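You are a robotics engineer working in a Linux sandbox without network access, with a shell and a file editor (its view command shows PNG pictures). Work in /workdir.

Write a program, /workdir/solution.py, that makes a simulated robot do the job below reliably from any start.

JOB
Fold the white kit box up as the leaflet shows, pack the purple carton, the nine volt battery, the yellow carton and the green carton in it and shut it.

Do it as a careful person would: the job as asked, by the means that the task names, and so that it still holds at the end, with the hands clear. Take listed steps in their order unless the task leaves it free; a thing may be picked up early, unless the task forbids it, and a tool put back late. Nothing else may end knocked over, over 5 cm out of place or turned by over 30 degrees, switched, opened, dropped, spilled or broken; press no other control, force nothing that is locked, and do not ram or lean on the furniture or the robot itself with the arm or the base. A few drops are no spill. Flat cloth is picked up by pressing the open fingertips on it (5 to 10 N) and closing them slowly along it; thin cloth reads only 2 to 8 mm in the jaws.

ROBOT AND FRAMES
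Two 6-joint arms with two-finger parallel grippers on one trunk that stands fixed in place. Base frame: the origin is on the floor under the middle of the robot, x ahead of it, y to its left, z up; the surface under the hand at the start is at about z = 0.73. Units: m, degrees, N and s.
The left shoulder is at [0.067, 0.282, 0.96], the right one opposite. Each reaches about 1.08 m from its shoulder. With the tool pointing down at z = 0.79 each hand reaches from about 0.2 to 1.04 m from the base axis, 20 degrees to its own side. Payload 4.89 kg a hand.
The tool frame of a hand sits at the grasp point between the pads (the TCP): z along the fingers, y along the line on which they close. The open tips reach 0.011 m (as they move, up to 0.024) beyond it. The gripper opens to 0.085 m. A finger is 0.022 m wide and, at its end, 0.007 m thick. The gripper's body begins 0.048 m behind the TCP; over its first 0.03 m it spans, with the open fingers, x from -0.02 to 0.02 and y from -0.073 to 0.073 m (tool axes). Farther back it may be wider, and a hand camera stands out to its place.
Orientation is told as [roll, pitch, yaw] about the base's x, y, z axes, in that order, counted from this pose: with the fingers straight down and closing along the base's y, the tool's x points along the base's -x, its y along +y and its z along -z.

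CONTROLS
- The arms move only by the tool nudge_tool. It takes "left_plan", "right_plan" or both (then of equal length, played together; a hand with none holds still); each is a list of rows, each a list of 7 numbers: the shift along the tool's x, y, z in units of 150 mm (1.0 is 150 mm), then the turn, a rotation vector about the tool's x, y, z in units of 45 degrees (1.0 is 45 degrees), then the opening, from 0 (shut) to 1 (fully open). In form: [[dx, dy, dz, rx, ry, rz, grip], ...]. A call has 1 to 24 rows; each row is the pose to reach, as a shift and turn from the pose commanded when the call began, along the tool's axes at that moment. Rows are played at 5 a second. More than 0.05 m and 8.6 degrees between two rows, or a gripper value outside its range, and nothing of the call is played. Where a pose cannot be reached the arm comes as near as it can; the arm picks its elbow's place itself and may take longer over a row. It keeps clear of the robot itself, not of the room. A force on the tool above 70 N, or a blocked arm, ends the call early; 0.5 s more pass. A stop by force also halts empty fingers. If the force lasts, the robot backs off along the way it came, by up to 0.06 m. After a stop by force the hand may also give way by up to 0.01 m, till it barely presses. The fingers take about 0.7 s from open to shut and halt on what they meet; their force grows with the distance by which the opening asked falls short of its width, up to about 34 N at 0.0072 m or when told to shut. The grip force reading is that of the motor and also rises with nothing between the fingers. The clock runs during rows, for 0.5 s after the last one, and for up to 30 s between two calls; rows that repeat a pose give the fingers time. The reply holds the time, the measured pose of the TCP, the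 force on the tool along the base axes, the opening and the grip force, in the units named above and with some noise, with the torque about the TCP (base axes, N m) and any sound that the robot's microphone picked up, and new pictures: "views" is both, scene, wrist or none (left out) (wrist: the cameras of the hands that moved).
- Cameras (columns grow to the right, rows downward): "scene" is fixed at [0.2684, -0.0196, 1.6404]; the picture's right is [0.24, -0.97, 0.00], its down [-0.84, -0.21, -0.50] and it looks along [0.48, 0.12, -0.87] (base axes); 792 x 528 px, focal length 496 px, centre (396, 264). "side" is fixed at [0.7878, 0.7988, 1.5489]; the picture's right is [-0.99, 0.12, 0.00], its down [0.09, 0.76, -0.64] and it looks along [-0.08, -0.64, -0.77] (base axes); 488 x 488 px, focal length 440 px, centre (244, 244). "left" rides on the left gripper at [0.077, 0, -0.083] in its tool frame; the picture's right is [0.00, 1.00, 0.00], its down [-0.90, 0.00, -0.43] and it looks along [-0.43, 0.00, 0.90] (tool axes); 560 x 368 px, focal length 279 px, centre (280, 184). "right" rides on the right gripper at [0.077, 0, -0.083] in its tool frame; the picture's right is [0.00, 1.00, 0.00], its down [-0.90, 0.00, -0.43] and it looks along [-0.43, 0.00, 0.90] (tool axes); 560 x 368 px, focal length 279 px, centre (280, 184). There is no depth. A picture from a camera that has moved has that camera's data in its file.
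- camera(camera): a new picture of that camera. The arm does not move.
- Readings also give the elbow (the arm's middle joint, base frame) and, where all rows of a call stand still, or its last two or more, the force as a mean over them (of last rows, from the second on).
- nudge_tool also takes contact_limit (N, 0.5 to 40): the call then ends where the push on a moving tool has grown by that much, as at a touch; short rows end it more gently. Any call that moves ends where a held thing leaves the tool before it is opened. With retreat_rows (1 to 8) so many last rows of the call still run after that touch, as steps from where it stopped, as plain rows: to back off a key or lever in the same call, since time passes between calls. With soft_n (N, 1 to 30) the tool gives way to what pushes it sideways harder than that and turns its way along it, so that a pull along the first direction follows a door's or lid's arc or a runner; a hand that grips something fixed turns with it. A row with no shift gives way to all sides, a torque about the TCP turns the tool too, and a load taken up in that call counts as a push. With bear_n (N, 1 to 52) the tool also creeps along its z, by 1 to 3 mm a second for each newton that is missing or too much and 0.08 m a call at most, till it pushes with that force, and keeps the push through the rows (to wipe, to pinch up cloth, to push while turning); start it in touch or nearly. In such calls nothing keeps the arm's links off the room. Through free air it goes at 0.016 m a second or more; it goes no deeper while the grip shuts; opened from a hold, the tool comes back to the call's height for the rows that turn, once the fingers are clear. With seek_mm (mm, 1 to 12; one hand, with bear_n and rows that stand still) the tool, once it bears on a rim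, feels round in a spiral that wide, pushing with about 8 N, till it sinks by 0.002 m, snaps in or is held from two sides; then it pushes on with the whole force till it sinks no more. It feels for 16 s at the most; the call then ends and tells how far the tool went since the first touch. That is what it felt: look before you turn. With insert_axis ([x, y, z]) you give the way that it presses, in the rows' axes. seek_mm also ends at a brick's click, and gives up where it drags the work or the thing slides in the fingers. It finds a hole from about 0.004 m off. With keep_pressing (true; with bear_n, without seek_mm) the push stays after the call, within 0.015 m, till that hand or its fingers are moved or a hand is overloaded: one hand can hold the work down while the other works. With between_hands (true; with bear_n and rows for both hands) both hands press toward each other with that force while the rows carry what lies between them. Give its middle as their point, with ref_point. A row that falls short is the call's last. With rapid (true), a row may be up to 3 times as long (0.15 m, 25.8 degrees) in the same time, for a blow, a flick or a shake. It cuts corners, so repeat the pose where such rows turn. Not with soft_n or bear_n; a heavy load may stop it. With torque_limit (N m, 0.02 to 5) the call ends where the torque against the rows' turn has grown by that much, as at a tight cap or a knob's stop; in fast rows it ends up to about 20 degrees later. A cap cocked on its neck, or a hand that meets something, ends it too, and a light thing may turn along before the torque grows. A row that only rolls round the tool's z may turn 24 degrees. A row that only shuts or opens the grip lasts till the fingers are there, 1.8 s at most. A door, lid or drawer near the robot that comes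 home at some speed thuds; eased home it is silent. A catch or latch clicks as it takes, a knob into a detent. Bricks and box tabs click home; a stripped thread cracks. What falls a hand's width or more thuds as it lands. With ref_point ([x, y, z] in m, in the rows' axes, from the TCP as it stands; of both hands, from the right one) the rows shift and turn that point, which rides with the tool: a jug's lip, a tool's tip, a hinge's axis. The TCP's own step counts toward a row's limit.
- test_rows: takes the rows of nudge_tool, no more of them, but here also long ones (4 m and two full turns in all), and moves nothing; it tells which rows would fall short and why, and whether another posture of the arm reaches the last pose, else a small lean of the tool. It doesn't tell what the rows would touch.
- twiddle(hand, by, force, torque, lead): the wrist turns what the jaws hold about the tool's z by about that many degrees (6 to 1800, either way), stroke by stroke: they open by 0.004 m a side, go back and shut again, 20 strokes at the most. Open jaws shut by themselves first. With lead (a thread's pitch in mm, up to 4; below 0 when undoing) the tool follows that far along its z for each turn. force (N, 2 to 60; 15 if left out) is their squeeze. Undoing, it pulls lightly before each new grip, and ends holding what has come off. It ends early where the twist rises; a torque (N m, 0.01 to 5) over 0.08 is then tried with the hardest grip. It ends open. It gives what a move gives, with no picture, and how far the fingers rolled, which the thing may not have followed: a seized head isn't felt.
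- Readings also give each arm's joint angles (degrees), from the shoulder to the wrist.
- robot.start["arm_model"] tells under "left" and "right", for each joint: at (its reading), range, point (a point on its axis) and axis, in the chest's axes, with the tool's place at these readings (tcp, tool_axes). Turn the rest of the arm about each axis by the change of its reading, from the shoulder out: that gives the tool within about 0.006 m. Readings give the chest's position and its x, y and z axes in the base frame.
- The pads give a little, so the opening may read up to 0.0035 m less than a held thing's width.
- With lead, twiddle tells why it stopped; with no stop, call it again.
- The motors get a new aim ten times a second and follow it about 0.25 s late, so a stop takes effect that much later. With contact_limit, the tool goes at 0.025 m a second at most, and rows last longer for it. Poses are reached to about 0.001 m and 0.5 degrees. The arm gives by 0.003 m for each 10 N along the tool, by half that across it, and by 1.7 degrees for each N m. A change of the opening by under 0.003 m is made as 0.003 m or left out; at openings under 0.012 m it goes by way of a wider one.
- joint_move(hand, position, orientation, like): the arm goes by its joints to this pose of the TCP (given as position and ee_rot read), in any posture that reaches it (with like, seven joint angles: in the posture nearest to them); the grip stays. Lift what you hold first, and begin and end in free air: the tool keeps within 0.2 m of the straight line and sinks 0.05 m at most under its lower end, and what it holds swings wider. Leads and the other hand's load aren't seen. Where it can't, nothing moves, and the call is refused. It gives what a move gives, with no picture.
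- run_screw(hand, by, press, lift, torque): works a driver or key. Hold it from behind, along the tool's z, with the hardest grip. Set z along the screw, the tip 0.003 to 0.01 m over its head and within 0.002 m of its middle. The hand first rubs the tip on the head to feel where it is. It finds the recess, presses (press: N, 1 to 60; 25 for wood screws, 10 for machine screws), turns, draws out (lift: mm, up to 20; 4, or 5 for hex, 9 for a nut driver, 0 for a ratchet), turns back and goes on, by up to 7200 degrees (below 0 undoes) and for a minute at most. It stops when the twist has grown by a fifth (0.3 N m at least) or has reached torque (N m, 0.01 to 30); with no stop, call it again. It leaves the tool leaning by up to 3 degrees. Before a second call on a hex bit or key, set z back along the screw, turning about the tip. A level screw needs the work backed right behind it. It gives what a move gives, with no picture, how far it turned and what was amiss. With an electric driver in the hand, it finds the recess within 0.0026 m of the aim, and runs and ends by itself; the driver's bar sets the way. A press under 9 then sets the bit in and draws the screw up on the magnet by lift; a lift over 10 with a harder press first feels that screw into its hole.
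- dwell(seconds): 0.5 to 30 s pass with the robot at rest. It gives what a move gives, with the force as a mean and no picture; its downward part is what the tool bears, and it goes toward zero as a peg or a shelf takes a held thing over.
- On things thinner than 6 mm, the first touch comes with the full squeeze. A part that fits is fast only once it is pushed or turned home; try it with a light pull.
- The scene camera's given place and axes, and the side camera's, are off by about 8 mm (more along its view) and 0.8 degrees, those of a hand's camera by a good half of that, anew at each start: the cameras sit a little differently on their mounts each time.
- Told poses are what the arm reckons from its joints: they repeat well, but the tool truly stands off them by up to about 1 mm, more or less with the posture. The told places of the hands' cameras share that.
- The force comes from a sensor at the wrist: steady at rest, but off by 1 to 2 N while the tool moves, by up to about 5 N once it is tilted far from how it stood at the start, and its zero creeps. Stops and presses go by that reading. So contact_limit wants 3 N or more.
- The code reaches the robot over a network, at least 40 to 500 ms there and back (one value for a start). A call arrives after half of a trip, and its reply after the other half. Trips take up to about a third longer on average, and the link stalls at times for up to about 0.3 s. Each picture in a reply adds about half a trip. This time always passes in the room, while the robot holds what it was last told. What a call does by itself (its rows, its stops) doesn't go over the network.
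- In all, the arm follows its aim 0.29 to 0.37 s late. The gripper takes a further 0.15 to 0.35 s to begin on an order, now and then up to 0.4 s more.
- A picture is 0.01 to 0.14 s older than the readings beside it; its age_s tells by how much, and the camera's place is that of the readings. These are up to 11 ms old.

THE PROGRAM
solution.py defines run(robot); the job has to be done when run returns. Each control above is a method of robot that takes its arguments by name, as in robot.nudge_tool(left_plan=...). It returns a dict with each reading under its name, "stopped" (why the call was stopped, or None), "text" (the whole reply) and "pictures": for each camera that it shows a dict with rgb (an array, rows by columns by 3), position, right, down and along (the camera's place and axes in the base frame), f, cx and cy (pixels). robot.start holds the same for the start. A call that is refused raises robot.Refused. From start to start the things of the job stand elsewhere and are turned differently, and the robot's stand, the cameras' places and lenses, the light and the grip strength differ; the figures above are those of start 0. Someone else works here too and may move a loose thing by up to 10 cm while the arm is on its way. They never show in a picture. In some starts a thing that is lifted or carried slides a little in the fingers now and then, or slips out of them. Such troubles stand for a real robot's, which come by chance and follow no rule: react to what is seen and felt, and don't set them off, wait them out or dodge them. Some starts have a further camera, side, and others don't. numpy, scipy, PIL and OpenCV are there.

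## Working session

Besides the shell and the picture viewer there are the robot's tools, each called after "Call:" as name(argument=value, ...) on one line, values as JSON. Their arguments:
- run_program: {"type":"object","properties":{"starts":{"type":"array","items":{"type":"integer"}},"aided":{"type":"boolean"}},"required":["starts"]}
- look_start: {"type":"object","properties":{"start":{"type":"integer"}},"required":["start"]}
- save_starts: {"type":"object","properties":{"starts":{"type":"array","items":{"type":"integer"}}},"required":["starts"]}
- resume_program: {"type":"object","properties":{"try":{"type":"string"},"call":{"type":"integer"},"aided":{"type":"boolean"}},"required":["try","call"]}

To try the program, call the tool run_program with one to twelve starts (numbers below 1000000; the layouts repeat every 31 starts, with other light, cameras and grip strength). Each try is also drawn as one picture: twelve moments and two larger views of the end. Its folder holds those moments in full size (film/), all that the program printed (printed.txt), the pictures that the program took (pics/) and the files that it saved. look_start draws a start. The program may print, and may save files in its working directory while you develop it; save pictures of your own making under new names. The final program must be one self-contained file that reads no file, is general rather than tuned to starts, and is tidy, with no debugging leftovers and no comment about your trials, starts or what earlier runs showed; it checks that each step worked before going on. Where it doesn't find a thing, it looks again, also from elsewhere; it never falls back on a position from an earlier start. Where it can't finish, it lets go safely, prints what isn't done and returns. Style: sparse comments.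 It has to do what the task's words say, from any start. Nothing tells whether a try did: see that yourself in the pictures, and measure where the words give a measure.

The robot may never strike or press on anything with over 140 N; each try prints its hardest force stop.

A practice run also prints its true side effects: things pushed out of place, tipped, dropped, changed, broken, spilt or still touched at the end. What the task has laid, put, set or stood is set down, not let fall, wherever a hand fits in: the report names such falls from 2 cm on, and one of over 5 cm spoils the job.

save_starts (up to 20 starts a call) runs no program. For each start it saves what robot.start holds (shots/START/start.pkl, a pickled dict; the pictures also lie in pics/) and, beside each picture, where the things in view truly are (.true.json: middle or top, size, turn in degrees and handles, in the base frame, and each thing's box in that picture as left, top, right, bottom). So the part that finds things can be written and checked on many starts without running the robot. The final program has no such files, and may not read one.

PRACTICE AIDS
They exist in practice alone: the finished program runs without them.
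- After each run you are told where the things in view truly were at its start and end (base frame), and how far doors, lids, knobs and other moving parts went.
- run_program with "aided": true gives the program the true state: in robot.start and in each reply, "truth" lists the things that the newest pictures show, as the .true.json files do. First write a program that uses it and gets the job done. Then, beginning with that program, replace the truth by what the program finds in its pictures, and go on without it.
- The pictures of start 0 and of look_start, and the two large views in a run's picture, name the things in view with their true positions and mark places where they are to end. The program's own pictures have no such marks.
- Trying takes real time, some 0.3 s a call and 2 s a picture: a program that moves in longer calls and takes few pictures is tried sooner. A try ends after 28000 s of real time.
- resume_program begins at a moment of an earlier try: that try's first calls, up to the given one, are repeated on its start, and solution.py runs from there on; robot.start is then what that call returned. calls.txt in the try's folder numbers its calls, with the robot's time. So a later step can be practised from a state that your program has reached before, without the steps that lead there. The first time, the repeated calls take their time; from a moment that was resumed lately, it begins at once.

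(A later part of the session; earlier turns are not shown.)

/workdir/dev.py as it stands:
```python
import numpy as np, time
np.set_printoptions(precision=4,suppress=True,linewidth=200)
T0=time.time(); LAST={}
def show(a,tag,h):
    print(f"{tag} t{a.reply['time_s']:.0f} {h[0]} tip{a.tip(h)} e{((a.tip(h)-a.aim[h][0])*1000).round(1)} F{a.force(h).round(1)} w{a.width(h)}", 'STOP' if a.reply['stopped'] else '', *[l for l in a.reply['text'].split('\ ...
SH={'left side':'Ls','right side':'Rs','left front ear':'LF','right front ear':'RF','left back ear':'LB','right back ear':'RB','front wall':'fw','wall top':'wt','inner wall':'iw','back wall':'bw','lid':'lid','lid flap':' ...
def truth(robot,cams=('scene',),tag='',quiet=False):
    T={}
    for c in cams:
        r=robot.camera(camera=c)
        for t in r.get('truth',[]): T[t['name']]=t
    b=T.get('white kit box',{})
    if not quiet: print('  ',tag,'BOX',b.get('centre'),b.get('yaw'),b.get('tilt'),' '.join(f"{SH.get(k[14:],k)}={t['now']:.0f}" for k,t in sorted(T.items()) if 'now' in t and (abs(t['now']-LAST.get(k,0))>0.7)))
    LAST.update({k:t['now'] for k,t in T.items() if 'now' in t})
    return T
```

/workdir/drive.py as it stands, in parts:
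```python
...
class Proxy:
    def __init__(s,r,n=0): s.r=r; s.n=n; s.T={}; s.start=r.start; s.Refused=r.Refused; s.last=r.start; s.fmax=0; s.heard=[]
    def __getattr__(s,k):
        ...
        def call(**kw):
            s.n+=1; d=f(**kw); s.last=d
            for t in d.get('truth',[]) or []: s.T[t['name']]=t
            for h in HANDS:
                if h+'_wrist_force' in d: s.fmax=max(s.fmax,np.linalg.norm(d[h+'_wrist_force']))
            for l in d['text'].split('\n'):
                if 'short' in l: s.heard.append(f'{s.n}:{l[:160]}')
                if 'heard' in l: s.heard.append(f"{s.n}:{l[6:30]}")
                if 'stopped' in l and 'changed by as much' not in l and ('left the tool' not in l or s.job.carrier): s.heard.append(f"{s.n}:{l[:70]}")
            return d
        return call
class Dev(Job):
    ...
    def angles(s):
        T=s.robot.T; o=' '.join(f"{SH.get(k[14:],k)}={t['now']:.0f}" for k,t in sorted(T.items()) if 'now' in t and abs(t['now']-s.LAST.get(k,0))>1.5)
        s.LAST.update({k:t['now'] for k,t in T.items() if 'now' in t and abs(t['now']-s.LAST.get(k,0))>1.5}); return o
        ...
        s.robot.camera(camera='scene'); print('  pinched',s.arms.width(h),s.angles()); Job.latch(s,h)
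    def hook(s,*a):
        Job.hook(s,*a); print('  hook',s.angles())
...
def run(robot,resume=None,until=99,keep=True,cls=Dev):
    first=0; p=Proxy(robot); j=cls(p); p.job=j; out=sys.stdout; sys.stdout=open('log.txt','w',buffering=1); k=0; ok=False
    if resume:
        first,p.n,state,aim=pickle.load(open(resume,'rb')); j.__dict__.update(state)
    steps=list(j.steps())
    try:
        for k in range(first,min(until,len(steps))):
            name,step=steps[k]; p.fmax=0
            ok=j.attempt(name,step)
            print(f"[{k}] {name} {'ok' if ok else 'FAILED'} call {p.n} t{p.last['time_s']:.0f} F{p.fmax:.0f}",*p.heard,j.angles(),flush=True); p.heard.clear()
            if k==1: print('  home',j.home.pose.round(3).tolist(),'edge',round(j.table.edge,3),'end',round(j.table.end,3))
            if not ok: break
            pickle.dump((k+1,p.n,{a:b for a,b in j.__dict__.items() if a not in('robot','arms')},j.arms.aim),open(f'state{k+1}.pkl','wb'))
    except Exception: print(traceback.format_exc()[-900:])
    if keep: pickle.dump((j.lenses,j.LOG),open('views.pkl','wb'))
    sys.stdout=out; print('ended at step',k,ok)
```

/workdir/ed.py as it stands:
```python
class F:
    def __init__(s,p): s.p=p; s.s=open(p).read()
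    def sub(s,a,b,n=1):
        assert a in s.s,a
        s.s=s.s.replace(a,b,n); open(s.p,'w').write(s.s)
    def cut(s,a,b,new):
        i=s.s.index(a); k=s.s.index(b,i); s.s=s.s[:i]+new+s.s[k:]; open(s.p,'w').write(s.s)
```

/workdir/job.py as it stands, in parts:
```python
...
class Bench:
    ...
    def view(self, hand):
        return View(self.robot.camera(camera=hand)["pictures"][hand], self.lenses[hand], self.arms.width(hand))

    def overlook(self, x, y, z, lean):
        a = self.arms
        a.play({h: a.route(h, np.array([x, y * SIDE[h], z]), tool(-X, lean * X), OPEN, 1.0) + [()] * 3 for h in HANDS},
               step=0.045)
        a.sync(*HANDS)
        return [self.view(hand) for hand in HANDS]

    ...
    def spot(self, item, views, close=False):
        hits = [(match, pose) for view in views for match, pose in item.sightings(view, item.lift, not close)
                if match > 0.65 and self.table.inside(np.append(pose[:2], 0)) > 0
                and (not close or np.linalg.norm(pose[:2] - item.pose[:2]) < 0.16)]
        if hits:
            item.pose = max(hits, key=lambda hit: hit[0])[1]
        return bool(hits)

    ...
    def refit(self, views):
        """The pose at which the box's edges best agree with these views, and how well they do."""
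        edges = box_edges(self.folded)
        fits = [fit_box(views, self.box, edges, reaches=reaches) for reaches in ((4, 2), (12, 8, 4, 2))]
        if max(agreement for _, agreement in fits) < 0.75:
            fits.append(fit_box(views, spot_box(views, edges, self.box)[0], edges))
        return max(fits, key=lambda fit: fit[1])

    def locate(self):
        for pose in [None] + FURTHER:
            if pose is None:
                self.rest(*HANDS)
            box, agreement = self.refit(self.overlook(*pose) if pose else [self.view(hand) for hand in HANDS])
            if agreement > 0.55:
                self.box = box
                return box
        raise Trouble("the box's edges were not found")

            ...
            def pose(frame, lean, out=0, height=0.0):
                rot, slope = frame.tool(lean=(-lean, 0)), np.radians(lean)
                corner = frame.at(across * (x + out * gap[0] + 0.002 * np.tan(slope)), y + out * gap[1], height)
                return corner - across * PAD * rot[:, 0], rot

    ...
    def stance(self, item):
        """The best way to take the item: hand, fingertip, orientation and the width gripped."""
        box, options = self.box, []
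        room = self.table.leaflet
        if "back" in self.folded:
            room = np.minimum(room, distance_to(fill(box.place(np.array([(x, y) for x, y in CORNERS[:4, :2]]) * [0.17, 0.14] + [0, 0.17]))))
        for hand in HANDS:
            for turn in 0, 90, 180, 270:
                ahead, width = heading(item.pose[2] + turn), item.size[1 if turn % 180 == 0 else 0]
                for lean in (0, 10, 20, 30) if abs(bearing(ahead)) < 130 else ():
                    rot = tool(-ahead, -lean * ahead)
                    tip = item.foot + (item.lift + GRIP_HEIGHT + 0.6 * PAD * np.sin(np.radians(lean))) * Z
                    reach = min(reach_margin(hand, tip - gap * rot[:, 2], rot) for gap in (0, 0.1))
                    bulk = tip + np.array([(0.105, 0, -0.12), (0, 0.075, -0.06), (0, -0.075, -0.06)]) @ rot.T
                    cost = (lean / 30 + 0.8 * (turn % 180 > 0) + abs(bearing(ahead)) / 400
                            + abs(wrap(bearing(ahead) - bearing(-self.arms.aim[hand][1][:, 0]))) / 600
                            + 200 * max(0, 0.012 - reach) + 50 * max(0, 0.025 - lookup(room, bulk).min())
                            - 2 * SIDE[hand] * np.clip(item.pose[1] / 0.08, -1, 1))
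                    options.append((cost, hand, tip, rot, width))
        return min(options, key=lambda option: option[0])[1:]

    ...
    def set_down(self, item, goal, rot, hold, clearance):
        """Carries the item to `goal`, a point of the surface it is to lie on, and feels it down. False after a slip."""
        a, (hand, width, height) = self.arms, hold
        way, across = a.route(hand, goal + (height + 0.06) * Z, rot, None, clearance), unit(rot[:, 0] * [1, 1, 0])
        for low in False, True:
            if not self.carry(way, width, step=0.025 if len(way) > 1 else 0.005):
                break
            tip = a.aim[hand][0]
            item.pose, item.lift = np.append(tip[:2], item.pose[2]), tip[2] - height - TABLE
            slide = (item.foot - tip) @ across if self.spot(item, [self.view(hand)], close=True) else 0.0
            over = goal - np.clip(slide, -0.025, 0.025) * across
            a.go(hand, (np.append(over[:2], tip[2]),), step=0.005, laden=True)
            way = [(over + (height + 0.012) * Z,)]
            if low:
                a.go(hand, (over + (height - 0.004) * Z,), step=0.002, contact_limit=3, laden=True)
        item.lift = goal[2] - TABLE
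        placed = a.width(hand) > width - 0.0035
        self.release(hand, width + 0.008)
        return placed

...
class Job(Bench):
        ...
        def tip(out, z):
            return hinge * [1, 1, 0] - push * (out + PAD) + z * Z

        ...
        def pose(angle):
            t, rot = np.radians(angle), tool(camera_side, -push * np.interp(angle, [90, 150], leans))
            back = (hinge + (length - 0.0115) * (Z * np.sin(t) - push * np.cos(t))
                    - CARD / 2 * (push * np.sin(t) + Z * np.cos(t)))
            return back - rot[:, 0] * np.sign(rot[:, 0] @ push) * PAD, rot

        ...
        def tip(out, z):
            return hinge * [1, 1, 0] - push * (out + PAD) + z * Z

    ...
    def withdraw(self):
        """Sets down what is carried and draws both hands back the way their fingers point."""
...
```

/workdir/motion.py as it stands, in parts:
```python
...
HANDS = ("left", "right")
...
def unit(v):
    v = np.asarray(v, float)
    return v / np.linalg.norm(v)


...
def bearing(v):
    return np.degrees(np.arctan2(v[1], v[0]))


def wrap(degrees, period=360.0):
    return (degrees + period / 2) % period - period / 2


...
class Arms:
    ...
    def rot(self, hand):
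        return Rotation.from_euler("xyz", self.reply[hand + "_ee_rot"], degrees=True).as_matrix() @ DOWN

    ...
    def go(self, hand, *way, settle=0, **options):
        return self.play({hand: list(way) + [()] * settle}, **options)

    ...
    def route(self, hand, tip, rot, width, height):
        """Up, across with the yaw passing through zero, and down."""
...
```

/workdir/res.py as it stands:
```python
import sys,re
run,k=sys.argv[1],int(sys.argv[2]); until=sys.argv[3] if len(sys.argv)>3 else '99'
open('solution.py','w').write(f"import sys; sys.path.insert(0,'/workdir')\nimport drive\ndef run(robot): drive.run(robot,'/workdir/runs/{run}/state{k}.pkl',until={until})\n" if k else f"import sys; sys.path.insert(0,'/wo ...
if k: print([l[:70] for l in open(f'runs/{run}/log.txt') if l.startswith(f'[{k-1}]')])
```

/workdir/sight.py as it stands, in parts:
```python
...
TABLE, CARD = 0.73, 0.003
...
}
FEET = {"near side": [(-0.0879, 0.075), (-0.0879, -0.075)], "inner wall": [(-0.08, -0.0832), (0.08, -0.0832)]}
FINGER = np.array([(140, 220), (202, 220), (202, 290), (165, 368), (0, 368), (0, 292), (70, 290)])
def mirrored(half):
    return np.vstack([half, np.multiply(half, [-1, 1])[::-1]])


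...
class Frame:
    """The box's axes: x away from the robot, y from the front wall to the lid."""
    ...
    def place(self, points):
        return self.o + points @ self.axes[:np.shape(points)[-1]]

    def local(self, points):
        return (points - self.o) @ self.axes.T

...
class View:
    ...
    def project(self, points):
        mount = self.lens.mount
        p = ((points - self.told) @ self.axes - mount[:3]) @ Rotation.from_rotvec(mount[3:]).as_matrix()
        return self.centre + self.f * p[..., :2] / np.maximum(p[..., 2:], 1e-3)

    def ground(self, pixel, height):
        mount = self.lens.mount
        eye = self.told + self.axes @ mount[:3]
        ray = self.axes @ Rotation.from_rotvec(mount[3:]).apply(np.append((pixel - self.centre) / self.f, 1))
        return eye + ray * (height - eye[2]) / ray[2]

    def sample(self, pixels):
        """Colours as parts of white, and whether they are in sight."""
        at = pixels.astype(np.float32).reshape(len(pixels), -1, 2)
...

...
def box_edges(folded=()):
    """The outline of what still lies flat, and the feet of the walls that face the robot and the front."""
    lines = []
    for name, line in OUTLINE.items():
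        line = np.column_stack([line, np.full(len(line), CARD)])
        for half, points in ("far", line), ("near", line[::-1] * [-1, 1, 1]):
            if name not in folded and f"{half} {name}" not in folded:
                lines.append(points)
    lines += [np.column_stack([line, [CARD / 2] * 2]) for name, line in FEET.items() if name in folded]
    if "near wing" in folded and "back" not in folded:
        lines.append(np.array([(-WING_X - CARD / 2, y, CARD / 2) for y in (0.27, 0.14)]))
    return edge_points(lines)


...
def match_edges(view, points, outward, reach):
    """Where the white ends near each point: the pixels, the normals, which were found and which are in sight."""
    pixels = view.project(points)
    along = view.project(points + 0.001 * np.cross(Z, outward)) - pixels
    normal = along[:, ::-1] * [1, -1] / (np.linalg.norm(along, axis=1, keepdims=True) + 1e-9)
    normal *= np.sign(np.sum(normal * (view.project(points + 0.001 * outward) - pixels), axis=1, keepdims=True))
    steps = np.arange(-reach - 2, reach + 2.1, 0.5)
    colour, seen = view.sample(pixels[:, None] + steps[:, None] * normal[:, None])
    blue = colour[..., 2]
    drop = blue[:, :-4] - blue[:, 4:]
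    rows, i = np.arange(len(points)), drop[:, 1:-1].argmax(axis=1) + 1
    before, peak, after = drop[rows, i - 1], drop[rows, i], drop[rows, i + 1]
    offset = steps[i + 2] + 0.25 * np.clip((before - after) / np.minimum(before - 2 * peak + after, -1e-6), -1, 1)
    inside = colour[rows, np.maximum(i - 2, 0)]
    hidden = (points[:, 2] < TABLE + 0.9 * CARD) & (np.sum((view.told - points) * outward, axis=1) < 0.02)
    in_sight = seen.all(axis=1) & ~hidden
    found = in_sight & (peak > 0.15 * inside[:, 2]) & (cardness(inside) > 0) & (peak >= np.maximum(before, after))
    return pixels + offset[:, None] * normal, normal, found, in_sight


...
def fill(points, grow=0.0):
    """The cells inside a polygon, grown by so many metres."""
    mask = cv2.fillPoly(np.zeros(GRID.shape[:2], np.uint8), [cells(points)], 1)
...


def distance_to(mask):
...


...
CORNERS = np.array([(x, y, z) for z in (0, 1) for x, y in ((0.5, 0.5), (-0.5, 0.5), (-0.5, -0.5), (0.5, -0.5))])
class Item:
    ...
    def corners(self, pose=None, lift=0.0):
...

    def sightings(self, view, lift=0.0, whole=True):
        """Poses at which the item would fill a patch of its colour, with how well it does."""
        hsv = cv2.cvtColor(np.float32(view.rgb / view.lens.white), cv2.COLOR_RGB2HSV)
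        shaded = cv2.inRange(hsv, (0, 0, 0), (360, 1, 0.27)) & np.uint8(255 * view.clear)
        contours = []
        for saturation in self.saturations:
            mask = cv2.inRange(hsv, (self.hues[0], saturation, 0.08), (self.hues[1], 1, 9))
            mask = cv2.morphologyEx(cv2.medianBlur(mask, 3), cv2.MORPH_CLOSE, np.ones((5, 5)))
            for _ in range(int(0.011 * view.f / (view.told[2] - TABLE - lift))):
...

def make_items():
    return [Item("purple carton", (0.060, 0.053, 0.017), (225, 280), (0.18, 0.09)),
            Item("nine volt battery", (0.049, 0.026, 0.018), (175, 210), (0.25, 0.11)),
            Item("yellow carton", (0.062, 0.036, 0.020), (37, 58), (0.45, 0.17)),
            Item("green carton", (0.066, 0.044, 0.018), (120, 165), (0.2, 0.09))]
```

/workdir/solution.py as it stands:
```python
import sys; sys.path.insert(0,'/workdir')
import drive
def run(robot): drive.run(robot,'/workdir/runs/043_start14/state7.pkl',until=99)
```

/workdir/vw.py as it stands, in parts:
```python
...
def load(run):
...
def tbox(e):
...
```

```bash
cd /workdir && python - <<'EOF'
from ed import F
f=F('drive.py')
f.sub("            return d\n        return call","""            if 'time_s' in d: s.trace=s.trace[-5:]+[f"    {s.n} {k[:5]} t{d['time_s']:.1f} "+' '.join(f"{h[0]}{np.round(s.job.box.local(np.array(d[h+'_position']))*1000,1) if s.job.box else ''} F{np.array(d[h+'_wrist_force'])} w{d[h+'_width']*1000:.0f}" for h in HANDS)]
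            s.t=d.get('time_s',s.t)
            return d
        return call""")
f.sub("s.fmax=0; s.heard=[]","s.fmax=0; s.heard=[]; s.trace=[]; s.t=0")
f.sub("t{p.last['time_s']:.0f}","t{p.t:.0f}")
f.sub("    def hook(s","    def withdraw(s):\n        print(*s.robot.trace,sep='\\n'); print('   ',s.angles()); Job.withdraw(s)\n    def hook(s")
EOF
python res.py 047_start14 10 11
```

```text
['[9] bring the lid within reach ok call 214 t496 F0 \n']
```

Call:
resume_program(try="047_start14", call=214, aided=true)

```text
start 14: the program ran to its end; ended at 574 s after 33 calls; force stops 0; side effects: none; picture: runs/048_start14/film.png
truly, at the start (base frame, m): white kit box middle [0.783, -0.067, 0.731], turned 0.0 degrees; purple carton middle [0.755, 0.301, 0.738], turned 124.0 degrees; white kit box inside top [0.783, -0.065, 0.733], turned 0.0 degrees; nine volt battery middle [0.935, 0.329, 0.739], turned -139.0 degrees; yellow carton middle [0.729, -0.305, 0.74], turned 39.0 degrees; green carton middle [0.946, -0.368, 0.739], turned 58.0 degrees; white kit box left lid wing middle [0.683, 0.143, 0.731], turned to 0.0 degrees (shut 90.0, open 0.0); white kit box lid flap middle [0.784, 0.235, 0.731], turned to 0.0 degrees (shut 90.0, open 0.0); white kit box lid middle [0.783, 0.139, 0.731], turned to 0.0 degrees (shut 90.0, open 0.0); white kit box left back ear middle [0.673, 0.039, 0.731], turned to 0.0 degrees (shut 90.0, open 0.0); white kit box inner wall middle [0.783, -0.227, 0.731], turned to 0.0 degrees (shut 90.0, open 0.0); white kit box wall top middle [0.783, -0.2, 0.731], turned to -0.0 degrees (shut 90.0, open 0.0); white kit box back wall middle [0.783, 0.039, 0.731], turned to -0.0 degrees (shut 90.0, open 0.0);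 white kit box left front ear middle [0.672, -0.174, 0.731], turned to -0.0 degrees (shut 90.0, open 0.0); white kit box front wall middle [0.783, -0.173, 0.731], turned to -0.0 degrees (shut 90.0, open 0.0); white kit box right lid wing middle [0.884, 0.142, 0.731], turned to 0.0 degrees (shut 90.0, open 0.0)
truly, at the end (base frame, m): white kit box middle [0.699, -0.06, 0.732], turned 0.0 degrees; purple carton middle [0.763, 0.333, 0.738], turned 123.0 degrees; white kit box inside top [0.699, -0.059, 0.733], turned 0.0 degrees; nine volt battery middle [0.935, 0.329, 0.739], turned -139.0 degrees; yellow carton middle [0.78, -0.312, 0.74], turned 39.0 degrees; green carton middle [0.946, -0.368, 0.739], turned 58.0 degrees; white kit box lid middle [0.7, 0.146, 0.731], turned to 0.0 degrees (shut 90.0, open 0.0); white kit box left lid wing middle [0.599, 0.149, 0.731], turned to -0.0 degrees (shut 90.0, open 0.0); white kit box lid flap middle [0.7, 0.242, 0.732], turned to 0.1 degrees (shut 90.0, open 0.0); white kit box right lid wing middle [0.779, 0.149, 0.75], turned to 100.4 degrees (shut 90.0, open 0.0); white kit box back wall middle [0.7, 0.045, 0.732], turned to -0.0 degrees (shut 90.0, open 0.0); white kit box left back ear middle [0.64, 0.015, 0.756], turned to 97.0 degrees (shut 90.0, open 0.0); white kit box right back ear middle [0.759, 0.014, 0.756], turned to 97.4 degrees (shut 90.0, open 0.0); white kit box left side middle [0.613, -0.06, 0.756], turned to 89.8 degrees (shut 90.0, open 0.0); white kit box right side middle [0.786, -0.061, 0.756], turned to 89.8 degrees (shut 90.0, open 0.0); white kit box wall top middle [0.699, -0.139, 0.779], turned to 93.2 degrees (shut 90.0, open 0.0)
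truly, parts that move: white kit box left lid wing turns from 90 (shut) to 0 (open) degrees: 0 at the start, 0 to 0 on the way, -0 at the end; white kit box lid flap turns from 90 (shut) to 0 (open) degrees: 0 at the start, 0 to 0.1 on the way, 0.1 at the end; white kit box lid turns from 90 (shut) to 0 (open) degrees: 0 at the start, 0 to 0.2 on the way, 0 at the end; white kit box left back ear turns from 90 (shut) to 0 (open) degrees: 0 at the start, 0 to 97.1 on the way, 97 at the end; white kit box inner wall turns from 90 (shut) to 0 (open) degrees: 0 at the start, 0 to 125.2 on the way, 85.9 at the end; white kit box wall top turns from 90 (shut) to 0 (open) degrees: -0 at the start, -0 to 95.1 on the way, 93.2 at the end; white kit box back wall turns from 90 (shut) to 0 (open) degrees: -0 at the start, -1.8 to 0.1 on the way, -0 at the end; white kit box left front ear turns from 90 (shut) to 0 (open) degrees: -0 at the start, -0 to 90.3 on the way, 89.6 at the end
ended at step 10 True
```

```bash
cd /workdir && cut -c1-200 runs/048_start14/log.txt | head -30
```

```text
  #217 loc2 ag0.83 err[ 0.2 -0.4] 0.1 off[ 7.8 -3.5] 0.1 fw=89 iw=86 LF=90 Ls=90 RF=90 Rs=90 wt=93
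  tow
  #225 loc2 ag0.83 err[ 0.2 -0.3] -0.1 off[-0.2 -1.6] -0.1 LB=97 RB=97
  #229 loc1 ag0.90 err[ 0.4 -0.6] -0.3 off[-0.4 -1.3] -0.3 
  preload out34.7 edge40.6
  preload out35.7 edge39.6
[10] fold the far wing ok call 247 t574 F31 Rw=100
```

```bash
cd /workdir && python - <<'EOF'
from ed import F
f=F('sight.py')
f.sub('''FEET = {"near side": [(-0.0879, 0.075), (-0.0879, -0.075)], "inner wall": [(-0.08, -0.0832), (0.08, -0.0832)]}''',
'''# The lines that a fold adds to the outline: the feet of the walls that face the cameras, and the far wall's rim.
RAISED = {"near side": [[(-0.0879, 0.075, 0.0015), (-0.0879, -0.075, 0.0015)]],
          "inner wall": [[(-0.08, -0.0832, 0.0015), (0.08, -0.0832, 0.0015)], [(0.0855, -0.07, 0.05), (0.0855, 0.07, 0.05)]]}''')
f.sub('''    """The outline of what still lies flat, and the feet of the walls that face the robot and the front."""
    lines = []
''','''    """The outline of what still lies flat and of what stands."""
    lines = [np.array(line) for name in folded for line in RAISED.get(name, ())]
''')
f.sub('''    lines += [np.column_stack([line, [CARD / 2] * 2]) for name, line in FEET.items() if name in folded]
''','')
f.cut("    blue = colour[..., 2]\n    drop","    rows, i =","""    white = colour[..., 2] - 0.6 * colour[..., 0]  # about zero on wood, in light or shade
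    drop = white[:, :-4] - white[:, 4:]
""")
f.cut("    inside = colour[rows","    return pixels + offset","""    inside, facing = white[rows, np.maximum(i - 2, 0)], np.sum((view.told - points) * outward, axis=1)
    hidden = (points[:, 2] < TABLE + 0.9 * CARD) & (facing < 0.01) | (points[:, 2] > TABLE + 2 * CARD) & (facing > -0.01)
    in_sight = seen.all(axis=1) & ~hidden
    found = in_sight & (peak > np.maximum(0.25 * inside, 0.025)) & (peak >= np.maximum(before, after))
""")
EOF
cat > t_loc.py <<'EOF'
from vw import *
import sys
class J(Bench):
    def __init__(s): pass
rng=np.random.default_rng(0); ims=[]
for run in sys.argv[1:]:
    V=load(run); ns=list(V); o=[]
    for a,b in zip(ns,ns[1:]):
        if b==a+1 and V[a]['hand']!=V[b]['hand'] and V[b]['pose'] is not None:
            e=V[b]; t=tbox(e); j=J(); j.folded=e['folded']; j.box=Frame(t.pose+rng.normal(size=3)*[0.003,0.003,0.7])
            box,ag=j.refit([V[a]['view'],e['view']])
            o.append(f"{b}/{len(j.folded)}:{ag:.2f}[{box.local(t.o)[0]*1000:.1f} {box.local(t.o)[1]*1000:.1f} {wrap(box.pose[2]-t.pose[2]):.1f}]")
    print(run,*o)
EOF
python t_loc.py 047_start14 043_start0 043_start20 043_start21
```

```text
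047_start14 174/5:0.97[0.0 -0.4 -0.0] 188/6:0.94[0.4 -0.5 0.1] 217/7:0.97[0.8 -0.6 0.0] 225/7:0.98[0.4 -0.4 0.2] 241/7:0.97[0.4 -0.2 0.2] 267/8:0.99[0.2 -0.8 0.3] 283/9:0.98[0.4 -1.0 0.3] 308/10:0.96[0.6 -0.7 0.1] 323/11:0.67[0.5 -1.0 0.6] 326/11:0.99[0.3 -2.7 0.3] 329/11:0.00[3.0 0.7 -0.1] 332/11:1.00[0.3 -0.4 0.4] 340/11:0.75[-0.2 -1.4 0.2] 343/11:1.00[-0.0 -2.2 0.2] 371/11:0.74[0.1 -1.1 0.2] 374/11:1.00[0.2 -2.4 0.1] 401/11:0.73[-0.1 -1.2 0.3] 404/11:1.00[0.1 -2.0 0.4]
043_start0 26/0:1.00[0.9 0.0 0.1] 48/0:1.00[0.9 0.1 0.1] 58/0:1.00[0.2 0.2 0.4] 67/0:1.00[0.9 -0.2 0.2] 76/0:1.00[0.1 0.3 0.0] 101/1:1.00[-0.0 0.4 -0.0] 116/2:0.95[0.8 0.7 -0.2] 132/3:0.87[0.7 0.3 -0.1] 140/3:0.86[0.3 0.1 0.4] 158/4:0.87[0.4 0.4 0.4] 171/4:0.87[0.4 0.2 0.4] 184/4:0.89[0.8 0.8 0.5]
043_start20 26/0:1.00[0.4 1.1 -0.0] 88/0:1.00[-0.2 0.4 -0.0] 98/0:1.00[-0.1 0.2 0.3] 107/0:1.00[0.1 0.8 0.0] 131/1:1.00[-0.4 1.0 0.3] 146/2:0.90[0.2 0.7 0.4] 162/3:0.83[-0.5 0.0 0.3] 180/4:0.82[-0.3 0.7 0.3] 196/5:0.62[-1.1 -0.1 0.0] 204/5:0.61[-0.3 -0.6 -0.6] 213/5:0.61[0.2 -0.1 0.3] 222/5:0.61[-0.0 0.0 0.3]
043_start21 26/0:0.97[-1.1 0.1 0.3] 87/0:0.99[-1.2 0.0 0.3] 97/0:0.99[-0.3 -0.3 0.4] 123/1:0.93[0.2 0.7 0.1] 131/1:0.98[0.2 0.2 0.2] 146/2:0.94[-0.8 -0.4 0.0] 162/3:0.86[-0.6 -0.4 0.2] 180/4:0.85[-0.2 -0.4 0.1] 189/4:0.86[-0.1 -0.6 0.1] 198/4:0.86[0.1 -0.6 0.1]
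```

```bash
cd /workdir && python - <<'EOF'
from ed import F
f=F('sight.py')
f.sub("[(-0.08, -0.0832, 0.0015), (0.08, -0.0832, 0.0015)]","[(-0.08, -0.0842, 0.0015), (0.08, -0.0842, 0.0015)]")
f.cut("    def sightings(","def make_items",'''    def patches(self, view):
        """The outlines of the patches that have the item's colour, without and with its shaded sides."""
        hsv = cv2.cvtColor(np.float32(view.rgb / view.lens.white), cv2.COLOR_RGB2HSV)
        shaded = cv2.inRange(hsv, (0, 0, 0), (360, 1, 0.27)) & np.uint8(255 * view.clear)
        for saturation in self.saturations:
            mask = cv2.inRange(hsv, (self.hues[0], saturation, 0.08), (self.hues[1], 1, 9))
            mask = cv2.morphologyEx(cv2.medianBlur(mask, 3), cv2.MORPH_CLOSE, np.ones((5, 5)))
            grown = mask.copy()
            for _ in range(int(0.011 * view.f / (view.told[2] - TABLE))):
                grown |= cv2.dilate(grown, np.ones((3, 3))) & shaded
            for image in [mask] + [grown] * int(grown.sum() > 1.02 * mask.sum()):
                for contour in cv2.findContours(image, cv2.RETR_EXTERNAL, cv2.CHAIN_APPROX_SIMPLE)[0]:
                    if cv2.contourArea(contour) > 80:
                        yield np.float32(cv2.convexHull(contour)[:, 0])

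    def overlap(self, view, patch, pose, lift):
        shape = cv2.convexHull(np.float32(view.project(self.corners(pose, lift))))
        common = cv2.intersectConvexConvex(shape, patch)[0]
        return common / (cv2.contourArea(patch) + cv2.contourArea(shape) - common)

    def sightings(self, view, whole):
        """Poses at which the item would fill a patch of its colour, with how well it does."""
        for patch in self.patches(view):
            if whole and not view.sample(patch + 2 * np.sign(patch - patch.mean(axis=0)))[1].all():
                continue

            def miss(pose):
                return -self.overlap(view, patch, pose, self.lift)

            middle = view.ground((patch.min(axis=0) + patch.max(axis=0)) / 2, TABLE + self.lift + self.size[2] / 2)
            best = min((np.append(middle[:2], yaw) for yaw in range(0, 180, 10)), key=miss)
            for guess in (best, best + [0, 0, 90]) if miss(best) < -0.5 else ():
                simplex = guess + np.vstack([np.zeros(3), np.diag([0.003, 0.003, 6])])
                fit = minimize(miss, guess, method="Nelder-Mead", options={"initial_simplex": simplex, "maxfev": 90})
                yield -fit.fun, fit.x

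    def slide(self, view, base, along, yaw):
        """How far from `base` the held item sits between the pads."""
        fits = [(self.overlap(view, patch, np.append((base + by * along)[:2], yaw), base[2] - TABLE), by)
                for patch in self.patches(view) for by in np.arange(-0.025, 0.0251, 0.001)]
        return max(fits + [(0.65, 0.0)])[1]


''')
f=F('job.py')
f.sub("item.sightings(view, item.lift, not close)","item.sightings(view, not close)")
f.sub('''            box, agreement = self.refit(self.overlook(*pose) if pose else [self.view(hand) for hand in HANDS])
''','''            hands = [self.box.front] if "back" in self.folded else HANDS
            box, agreement = self.refit(self.overlook(*pose) if pose else [self.view(hand) for hand in hands])
''')
f.sub('''room = np.minimum(room, distance_to(fill(box.place(np.array([(x, y) for x, y in CORNERS[:4, :2]]) * [0.17, 0.14] + [0, 0.17]))))''',
'''room = np.minimum(room, distance_to(fill(box.place(mirrored([(0.085, 0.135), (0.085, 0.245)])))))''')
f.cut("            item.pose, item.lift = np.append(tip[:2]","            a.go(hand, (np.append(over",'''            over = goal - item.slide(self.view(hand), tip - height * Z, along, yaw) * along
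''')
f.sub('''        way, across = a.route(hand, goal + (height + 0.06) * Z, rot, None, clearance), unit(rot[:, 0] * [1, 1, 0])
''','''        way, along = a.route(hand, goal + (height + 0.06) * Z, rot, None, clearance), unit(rot[:, 0] * [1, 1, 0])
        yaw = bearing(along) + 90 * (width > item.size[1])
''')
f.sub("        item.lift = goal[2] - TABLE\n","        item.pose, item.lift = np.append(goal[:2], yaw), goal[2] - TABLE\n")
EOF
sed -n '/def set_down/,/def park(/p' job.py; python - <<'EOF'
from vw import *
import time
V=load('047_start14'); it=make_items()[0]
for n in (359,362,389,392,419,422):
    e=V[n]; t=e['T']['purple carton']; c=np.array(t['centre']); al=unit(np.append(e['view'].axes[:2,1],0)); t0=time.time()
    print(n,t['yaw'],it.slide(e['view'],c-[0,0,0.0085]-0.005*al,al,t['yaw']),round(time.time()-t0,2),end=' | ')
for run in ('047_start14','043_start20','043_start21','043_start0'):
  V=load(run); print(); print(run,end=' ')
  for n,e in V.items():
    for it in make_items():
        t=e['T'].get(it.name)
        if t and e['view'].told[2]<0.95 and t['centre'][2]<0.745 and np.linalg.norm(e['view'].project(np.array(t['centre']))-[280,180])<90:
            it.lift=0.003*(t['centre'][2]-it.size[2]/2>0.732); h=max(it.sightings(e['view'],False),key=lambda h:h[0],default=None)
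            print(n,it.name[0],'MISS' if h is None else f"{h[0]:.2f}{np.round((h[1][:2]-t['centre'][:2])*1000)}{wrap(h[1][2]-t['yaw'],180):.0f}",end=' ')
EOF
```

```text
    def set_down(self, item, goal, rot, hold, clearance):
        """Carries the item to `goal`, a point of the surface it is to lie on, and feels it down. False after a slip."""
        a, (hand, width, height) = self.arms, hold
        way, along = a.route(hand, goal + (height + 0.06) * Z, rot, None, clearance), unit(rot[:, 0] * [1, 1, 0])
        yaw = bearing(along) + 90 * (width > item.size[1])
        for low in False, True:
            if not self.carry(way, width, step=0.025 if len(way) > 1 else 0.005):
                break
            tip = a.aim[hand][0]
            over = goal - item.slide(self.view(hand), tip - height * Z, along, yaw) * along
            a.go(hand, (np.append(over[:2], tip[2]),), step=0.005, laden=True)
            way = [(over + (height + 0.012) * Z,)]
            if low:
                a.go(hand, (over + (height - 0.004) * Z,), step=0.002, contact_limit=3, laden=True)
        item.pose, item.lift = np.append(goal[:2], yaw), goal[2] - TABLE
        placed = a.width(hand) > width - 0.0035
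        self.release(hand, width + 0.008)
        return placed

    def park(self, item):
359 -179.0 0.006000000000000026 0.01 | 362 -179.0 0.007000000000000027 0.01 | 389 -179.0 0.007000000000000027 0.01 | 392 -179.0 0.006000000000000026 0.01 | 419 -180.0 0.006000000000000026 0.01 | 422 -180.0 0.007000000000000027 0.01 | 
047_start14 346 p 0.95[ 2. -3.]0 348 p 0.97[ 1. -2.]-0 350 p 0.95[ 2. -3.]-1 352 p 0.96[ 1. -2.]-0 368 p 0.96[ 1. -1.]0 377 p 0.97[0. 2.]-1 379 p 0.98[0. 2.]0 381 p 0.97[-0.  1.]-0 383 p 0.98[0. 1.]-0 398 p 0.96[-1.  2.]1 407 p 0.95[2. 0.]0 409 p 0.96[ 0. -0.]0 411 p 0.96[1. 0.]0 413 p 0.96[ 1. -0.]0 428 p 0.98[1. 0.]0 
043_start20 28 p 0.96[-1. -1.]-0 30 p 0.95[ 2. -0.]-0 45 p 0.96[ 1. -0.]-1 48 y 0.94[-1. -1.]-0 50 y 0.95[-1. -1.]-1 65 y 0.97[-0. -2.]-0 68 y 0.95[ 0. -1.]-0 70 y 0.96[ 1. -1.]0 85 y 0.95[ 1. -0.]-0 
043_start21 28 p 0.98[ 1. -1.]-0 30 p 0.98[ 0. -0.]-0 45 p 0.97[-0. -0.]-0 48 y 0.96[1. 0.]-1 50 y 0.97[-0. -0.]-1 65 y 0.97[1. 0.]1 67 y 0.96[1. 0.]0 69 y 0.96[1. 0.]0 84 y 0.97[0. 0.]-0 
043_start0 28 g 0.94[-1. -1.]-0 30 g 0.93[-1.  5.]0 45 g 0.94[-0. -1.]-1 
```

```bash
cd /workdir && python res.py 047_start14 15
```

```text
['[14] slide the box wholly onto the table ok call 320 t758 F0 \n']
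```

Call:
resume_program(try="047_start14", call=320, aided=true)

```text
start 14: the program ran to its end; ended at 1008 s after 131 calls; force stops 1, the hardest at 70 N; side effects: none; picture: runs/049_start14/film.png
truly, at the start (base frame, m): white kit box middle [0.783, -0.067, 0.731], turned 0.0 degrees; purple carton middle [0.755, 0.301, 0.738], turned 124.0 degrees; white kit box inside top [0.783, -0.065, 0.733], turned 0.0 degrees; nine volt battery middle [0.935, 0.329, 0.739], turned -139.0 degrees; yellow carton middle [0.729, -0.305, 0.74], turned 39.0 degrees; green carton middle [0.946, -0.368, 0.739], turned 58.0 degrees; white kit box left lid wing middle [0.683, 0.143, 0.731], turned to 0.0 degrees (shut 90.0, open 0.0); white kit box lid flap middle [0.784, 0.235, 0.731], turned to 0.0 degrees (shut 90.0, open 0.0); white kit box lid middle [0.783, 0.139, 0.731], turned to 0.0 degrees (shut 90.0, open 0.0); white kit box left back ear middle [0.673, 0.039, 0.731], turned to 0.0 degrees (shut 90.0, open 0.0); white kit box inner wall middle [0.783, -0.227, 0.731], turned to 0.0 degrees (shut 90.0, open 0.0); white kit box wall top middle [0.783, -0.2, 0.731], turned to -0.0 degrees (shut 90.0, open 0.0); white kit box back wall middle [0.783, 0.039, 0.731], turned to -0.0 degrees (shut 90.0, open 0.0); white kit box left front ear middle [0.672, -0.174, 0.731], turned to -0.0 degrees (shut 90.0, open 0.0); white kit box front wall middle [0.783, -0.173, 0.731], turned to -0.0 degrees (shut 90.0, open 0.0); white kit box right lid wing middle [0.884, 0.142, 0.731], turned to 0.0 degrees (shut 90.0, open 0.0)
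truly, at the end (base frame, m): white kit box middle [0.729, -0.062, 0.731], turned 0.0 degrees; purple carton middle [0.69, -0.033, 0.741], turned 180.0 degrees; white kit box inside top [0.729, -0.06, 0.733], turned 0.0 degrees; nine volt battery middle [0.688, -0.094, 0.742], turned -180.0 degrees; yellow carton middle [0.764, -0.09, 0.743], turned 0.0 degrees; green carton middle [0.765, -0.032, 0.742], turned 0.0 degrees; white kit box wall top middle [0.729, -0.14, 0.779], turned to 92.9 degrees (shut 90.0, open 0.0); white kit box left front ear middle [0.672, -0.14, 0.756], turned to 89.6 degrees (shut 90.0, open 0.0); white kit box front wall middle [0.729, -0.144, 0.756], turned to 89.4 degrees (shut 90.0, open 0.0); white kit box inner wall middle [0.729, -0.136, 0.756], turned to 86.2 degrees (shut 90.0, open 0.0); white kit box lid flap middle [0.729, -0.132, 0.753], turned to 85.3 degrees (shut 90.0, open 0.0); white kit box left side middle [0.642, -0.062, 0.756], turned to 89.8 degrees (shut 90.0, open 0.0); white kit box lid middle [0.729, -0.055, 0.776], turned to 94.4 degrees (shut 90.0, open 0.0); white kit box left lid wing middle [0.649, -0.057, 0.758], turned to 95.4 degrees (shut 90.0, open 0.0); white kit box right lid wing middle [0.808, -0.057, 0.758], turned to 99.7 degrees (shut 90.0, open 0.0); white kit box right side middle [0.816, -0.062, 0.756], turned to 89.8 degrees (shut 90.0, open 0.0)
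truly, parts that move: white kit box left lid wing turns from 90 (shut) to 0 (open) degrees: 0 at the start, 0 to 160.4 on the way, 95.4 at the end; white kit box lid flap turns from 90 (shut) to 0 (open) degrees: 0 at the start, 0 to 101.7 on the way, 85.3 at the end; white kit box lid turns from 90 (shut) to 0 (open) degrees: 0 at the start, -0.9 to 94.4 on the way, 94.4 at the end; white kit box left back ear turns from 90 (shut) to 0 (open) degrees: 0 at the start, 0 to 110.1 on the way, 93.7 at the end; white kit box inner wall turns from 90 (shut) to 0 (open) degrees: 0 at the start, 0 to 86.2 on the way, 86.2 at the end; white kit box wall top turns from 90 (shut) to 0 (open) degrees: -0 at the start, -0 to 93.3 on the way, 92.9 at the end; white kit box back wall turns from 90 (shut) to 0 (open) degrees: -0 at the start, -0.3 to 91.3 on the way, 88 at the end; white kit box left front ear turns from 90 (shut) to 0 (open) degrees: -0 at the start, -0 to 90 on the way, 89.6 at the end
ended at step 19 True
```

```bash
cd /workdir; cut -c1-170 runs/049_start14/log.txt | head -70
```

```text
  #322 loc1 ag0.98 err[-0.  -2.1] 0.4 off[-22.    1.2] -0.6 fw=89 iw=86 LF=90 Lw=95 Ls=90 flap=51 RF=90 Rw=100 wt=93
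  tow
  #329 loc1 ag1.00 err[-0.1 -2.2] 0.2 off[ 0.  -0.7] 0.2 bw=42 LB=97 RB=98 Rs=90
  #331 spot purp [0.765, 0.33] err[ 2.1 -3.3] -0 z-0/0
  #333 spot purp [0.764, 0.33] err[ 1.3 -2.5] -0 z-0/0
  #335 spot purp [0.765, 0.33] err[ 1.6 -3. ] -0 z-0/0
  #337 spot purp [0.764, 0.331] err[ 1.4 -2.5] 0 z-0/0
  #353 spot purp [0.69, -0.034] err[ 0.4 -0.5] 0 z3/3
[15] pack the purple carton ok call 353 t818 F3 LB=93
  #355 loc1 ag1.00 err[-0.  -2.4] 0.2 off[-0.  -0.5] 0.2 
  #357 spot nine [0.938, 0.332] err[3.3 2.6] -0 z0/0
  #359 spot nine [0.937, 0.331] err[2.4 1.8] -0 z0/0
  #361 spot nine [0.939, 0.332] err[3.9 2.8] 0 z0/0
  #363 spot nine [0.939, 0.332] err[3.6 2.8] -0 z0/0
  #379 spot nine [0.686, -0.095] err[-1.9 -0.8] 2 z3/3
[16] pack the nine volt battery ok call 379 t867 F2 
  #381 loc1 ag1.00 err[ 0.1 -2.4] 0.1 off[-0.1 -0.5] 0.1 
  #383 spot yell [0.78, -0.312] err[0.1 0.2] 0 z0/0
  #385 spot yell [0.78, -0.312] err[0.2 0.3] 0 z0/0
  #387 spot yell [0.78, -0.312] err[0.4 0.1] -0 z0/0
  #389 spot yell [0.78, -0.312] err[0.1 0.3] 0 z0/0
  #404 spot yell [0.765, -0.09] err[1.7 0.3] 0 z3/3
[17] pack the yellow carton ok call 404 t907 F3 
  #406 loc1 ag1.00 err[-0.1 -2.7] 0.2 off[ 0.  -0.2] 0.2 
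  #408 spot gree [0.947, -0.365] err[1.1 2.8] -1 z0/0
  #410 spot gree [0.948, -0.365] err[1.6 2.5] -1 z0/0
  #412 spot gree [0.948, -0.365] err[2.3 3.4] -1 z0/0
  #414 spot gree [0.948, -0.365] err[2.1 3.3] -1 z0/0
  #429 spot gree [0.765, -0.031] err[1.5 0.6] -1 z3/3
[18] pack the green carton ok call 429 t949 F3 
  #431 loc1 ag0.99 err[ 0.3 -2.3] 0.2 off[-0.4 -0.6] 0.2 
  #450 loc1 ag0.76 err[ 0.4 -2.6] 0.2 off[ 0.5 -0.3] 0.2 bw=88 lid=94 flap=85 RB=94
[19] shut the box ok call 451 t1008 F23 
```

```bash
cd /workdir; ls; wc -l motion.py sight.py job.py drive.py
```

```text
__pycache__
clear.py
dev.py
drive.py
dry.py
ed.py
fake.py
fold.py
job.py
kin.py
lib0.py
mont.py
motion.py
pics
res.py
runs
shots
sight.py
solution.py
start0
t_loc.py
t_pull.py
t_sight.py
t_table.py
topv.py
vw.py
  170 motion.py
  352 sight.py
  675 job.py
   68 drive.py
 1265 total
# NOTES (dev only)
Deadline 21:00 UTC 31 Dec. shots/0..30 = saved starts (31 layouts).
```

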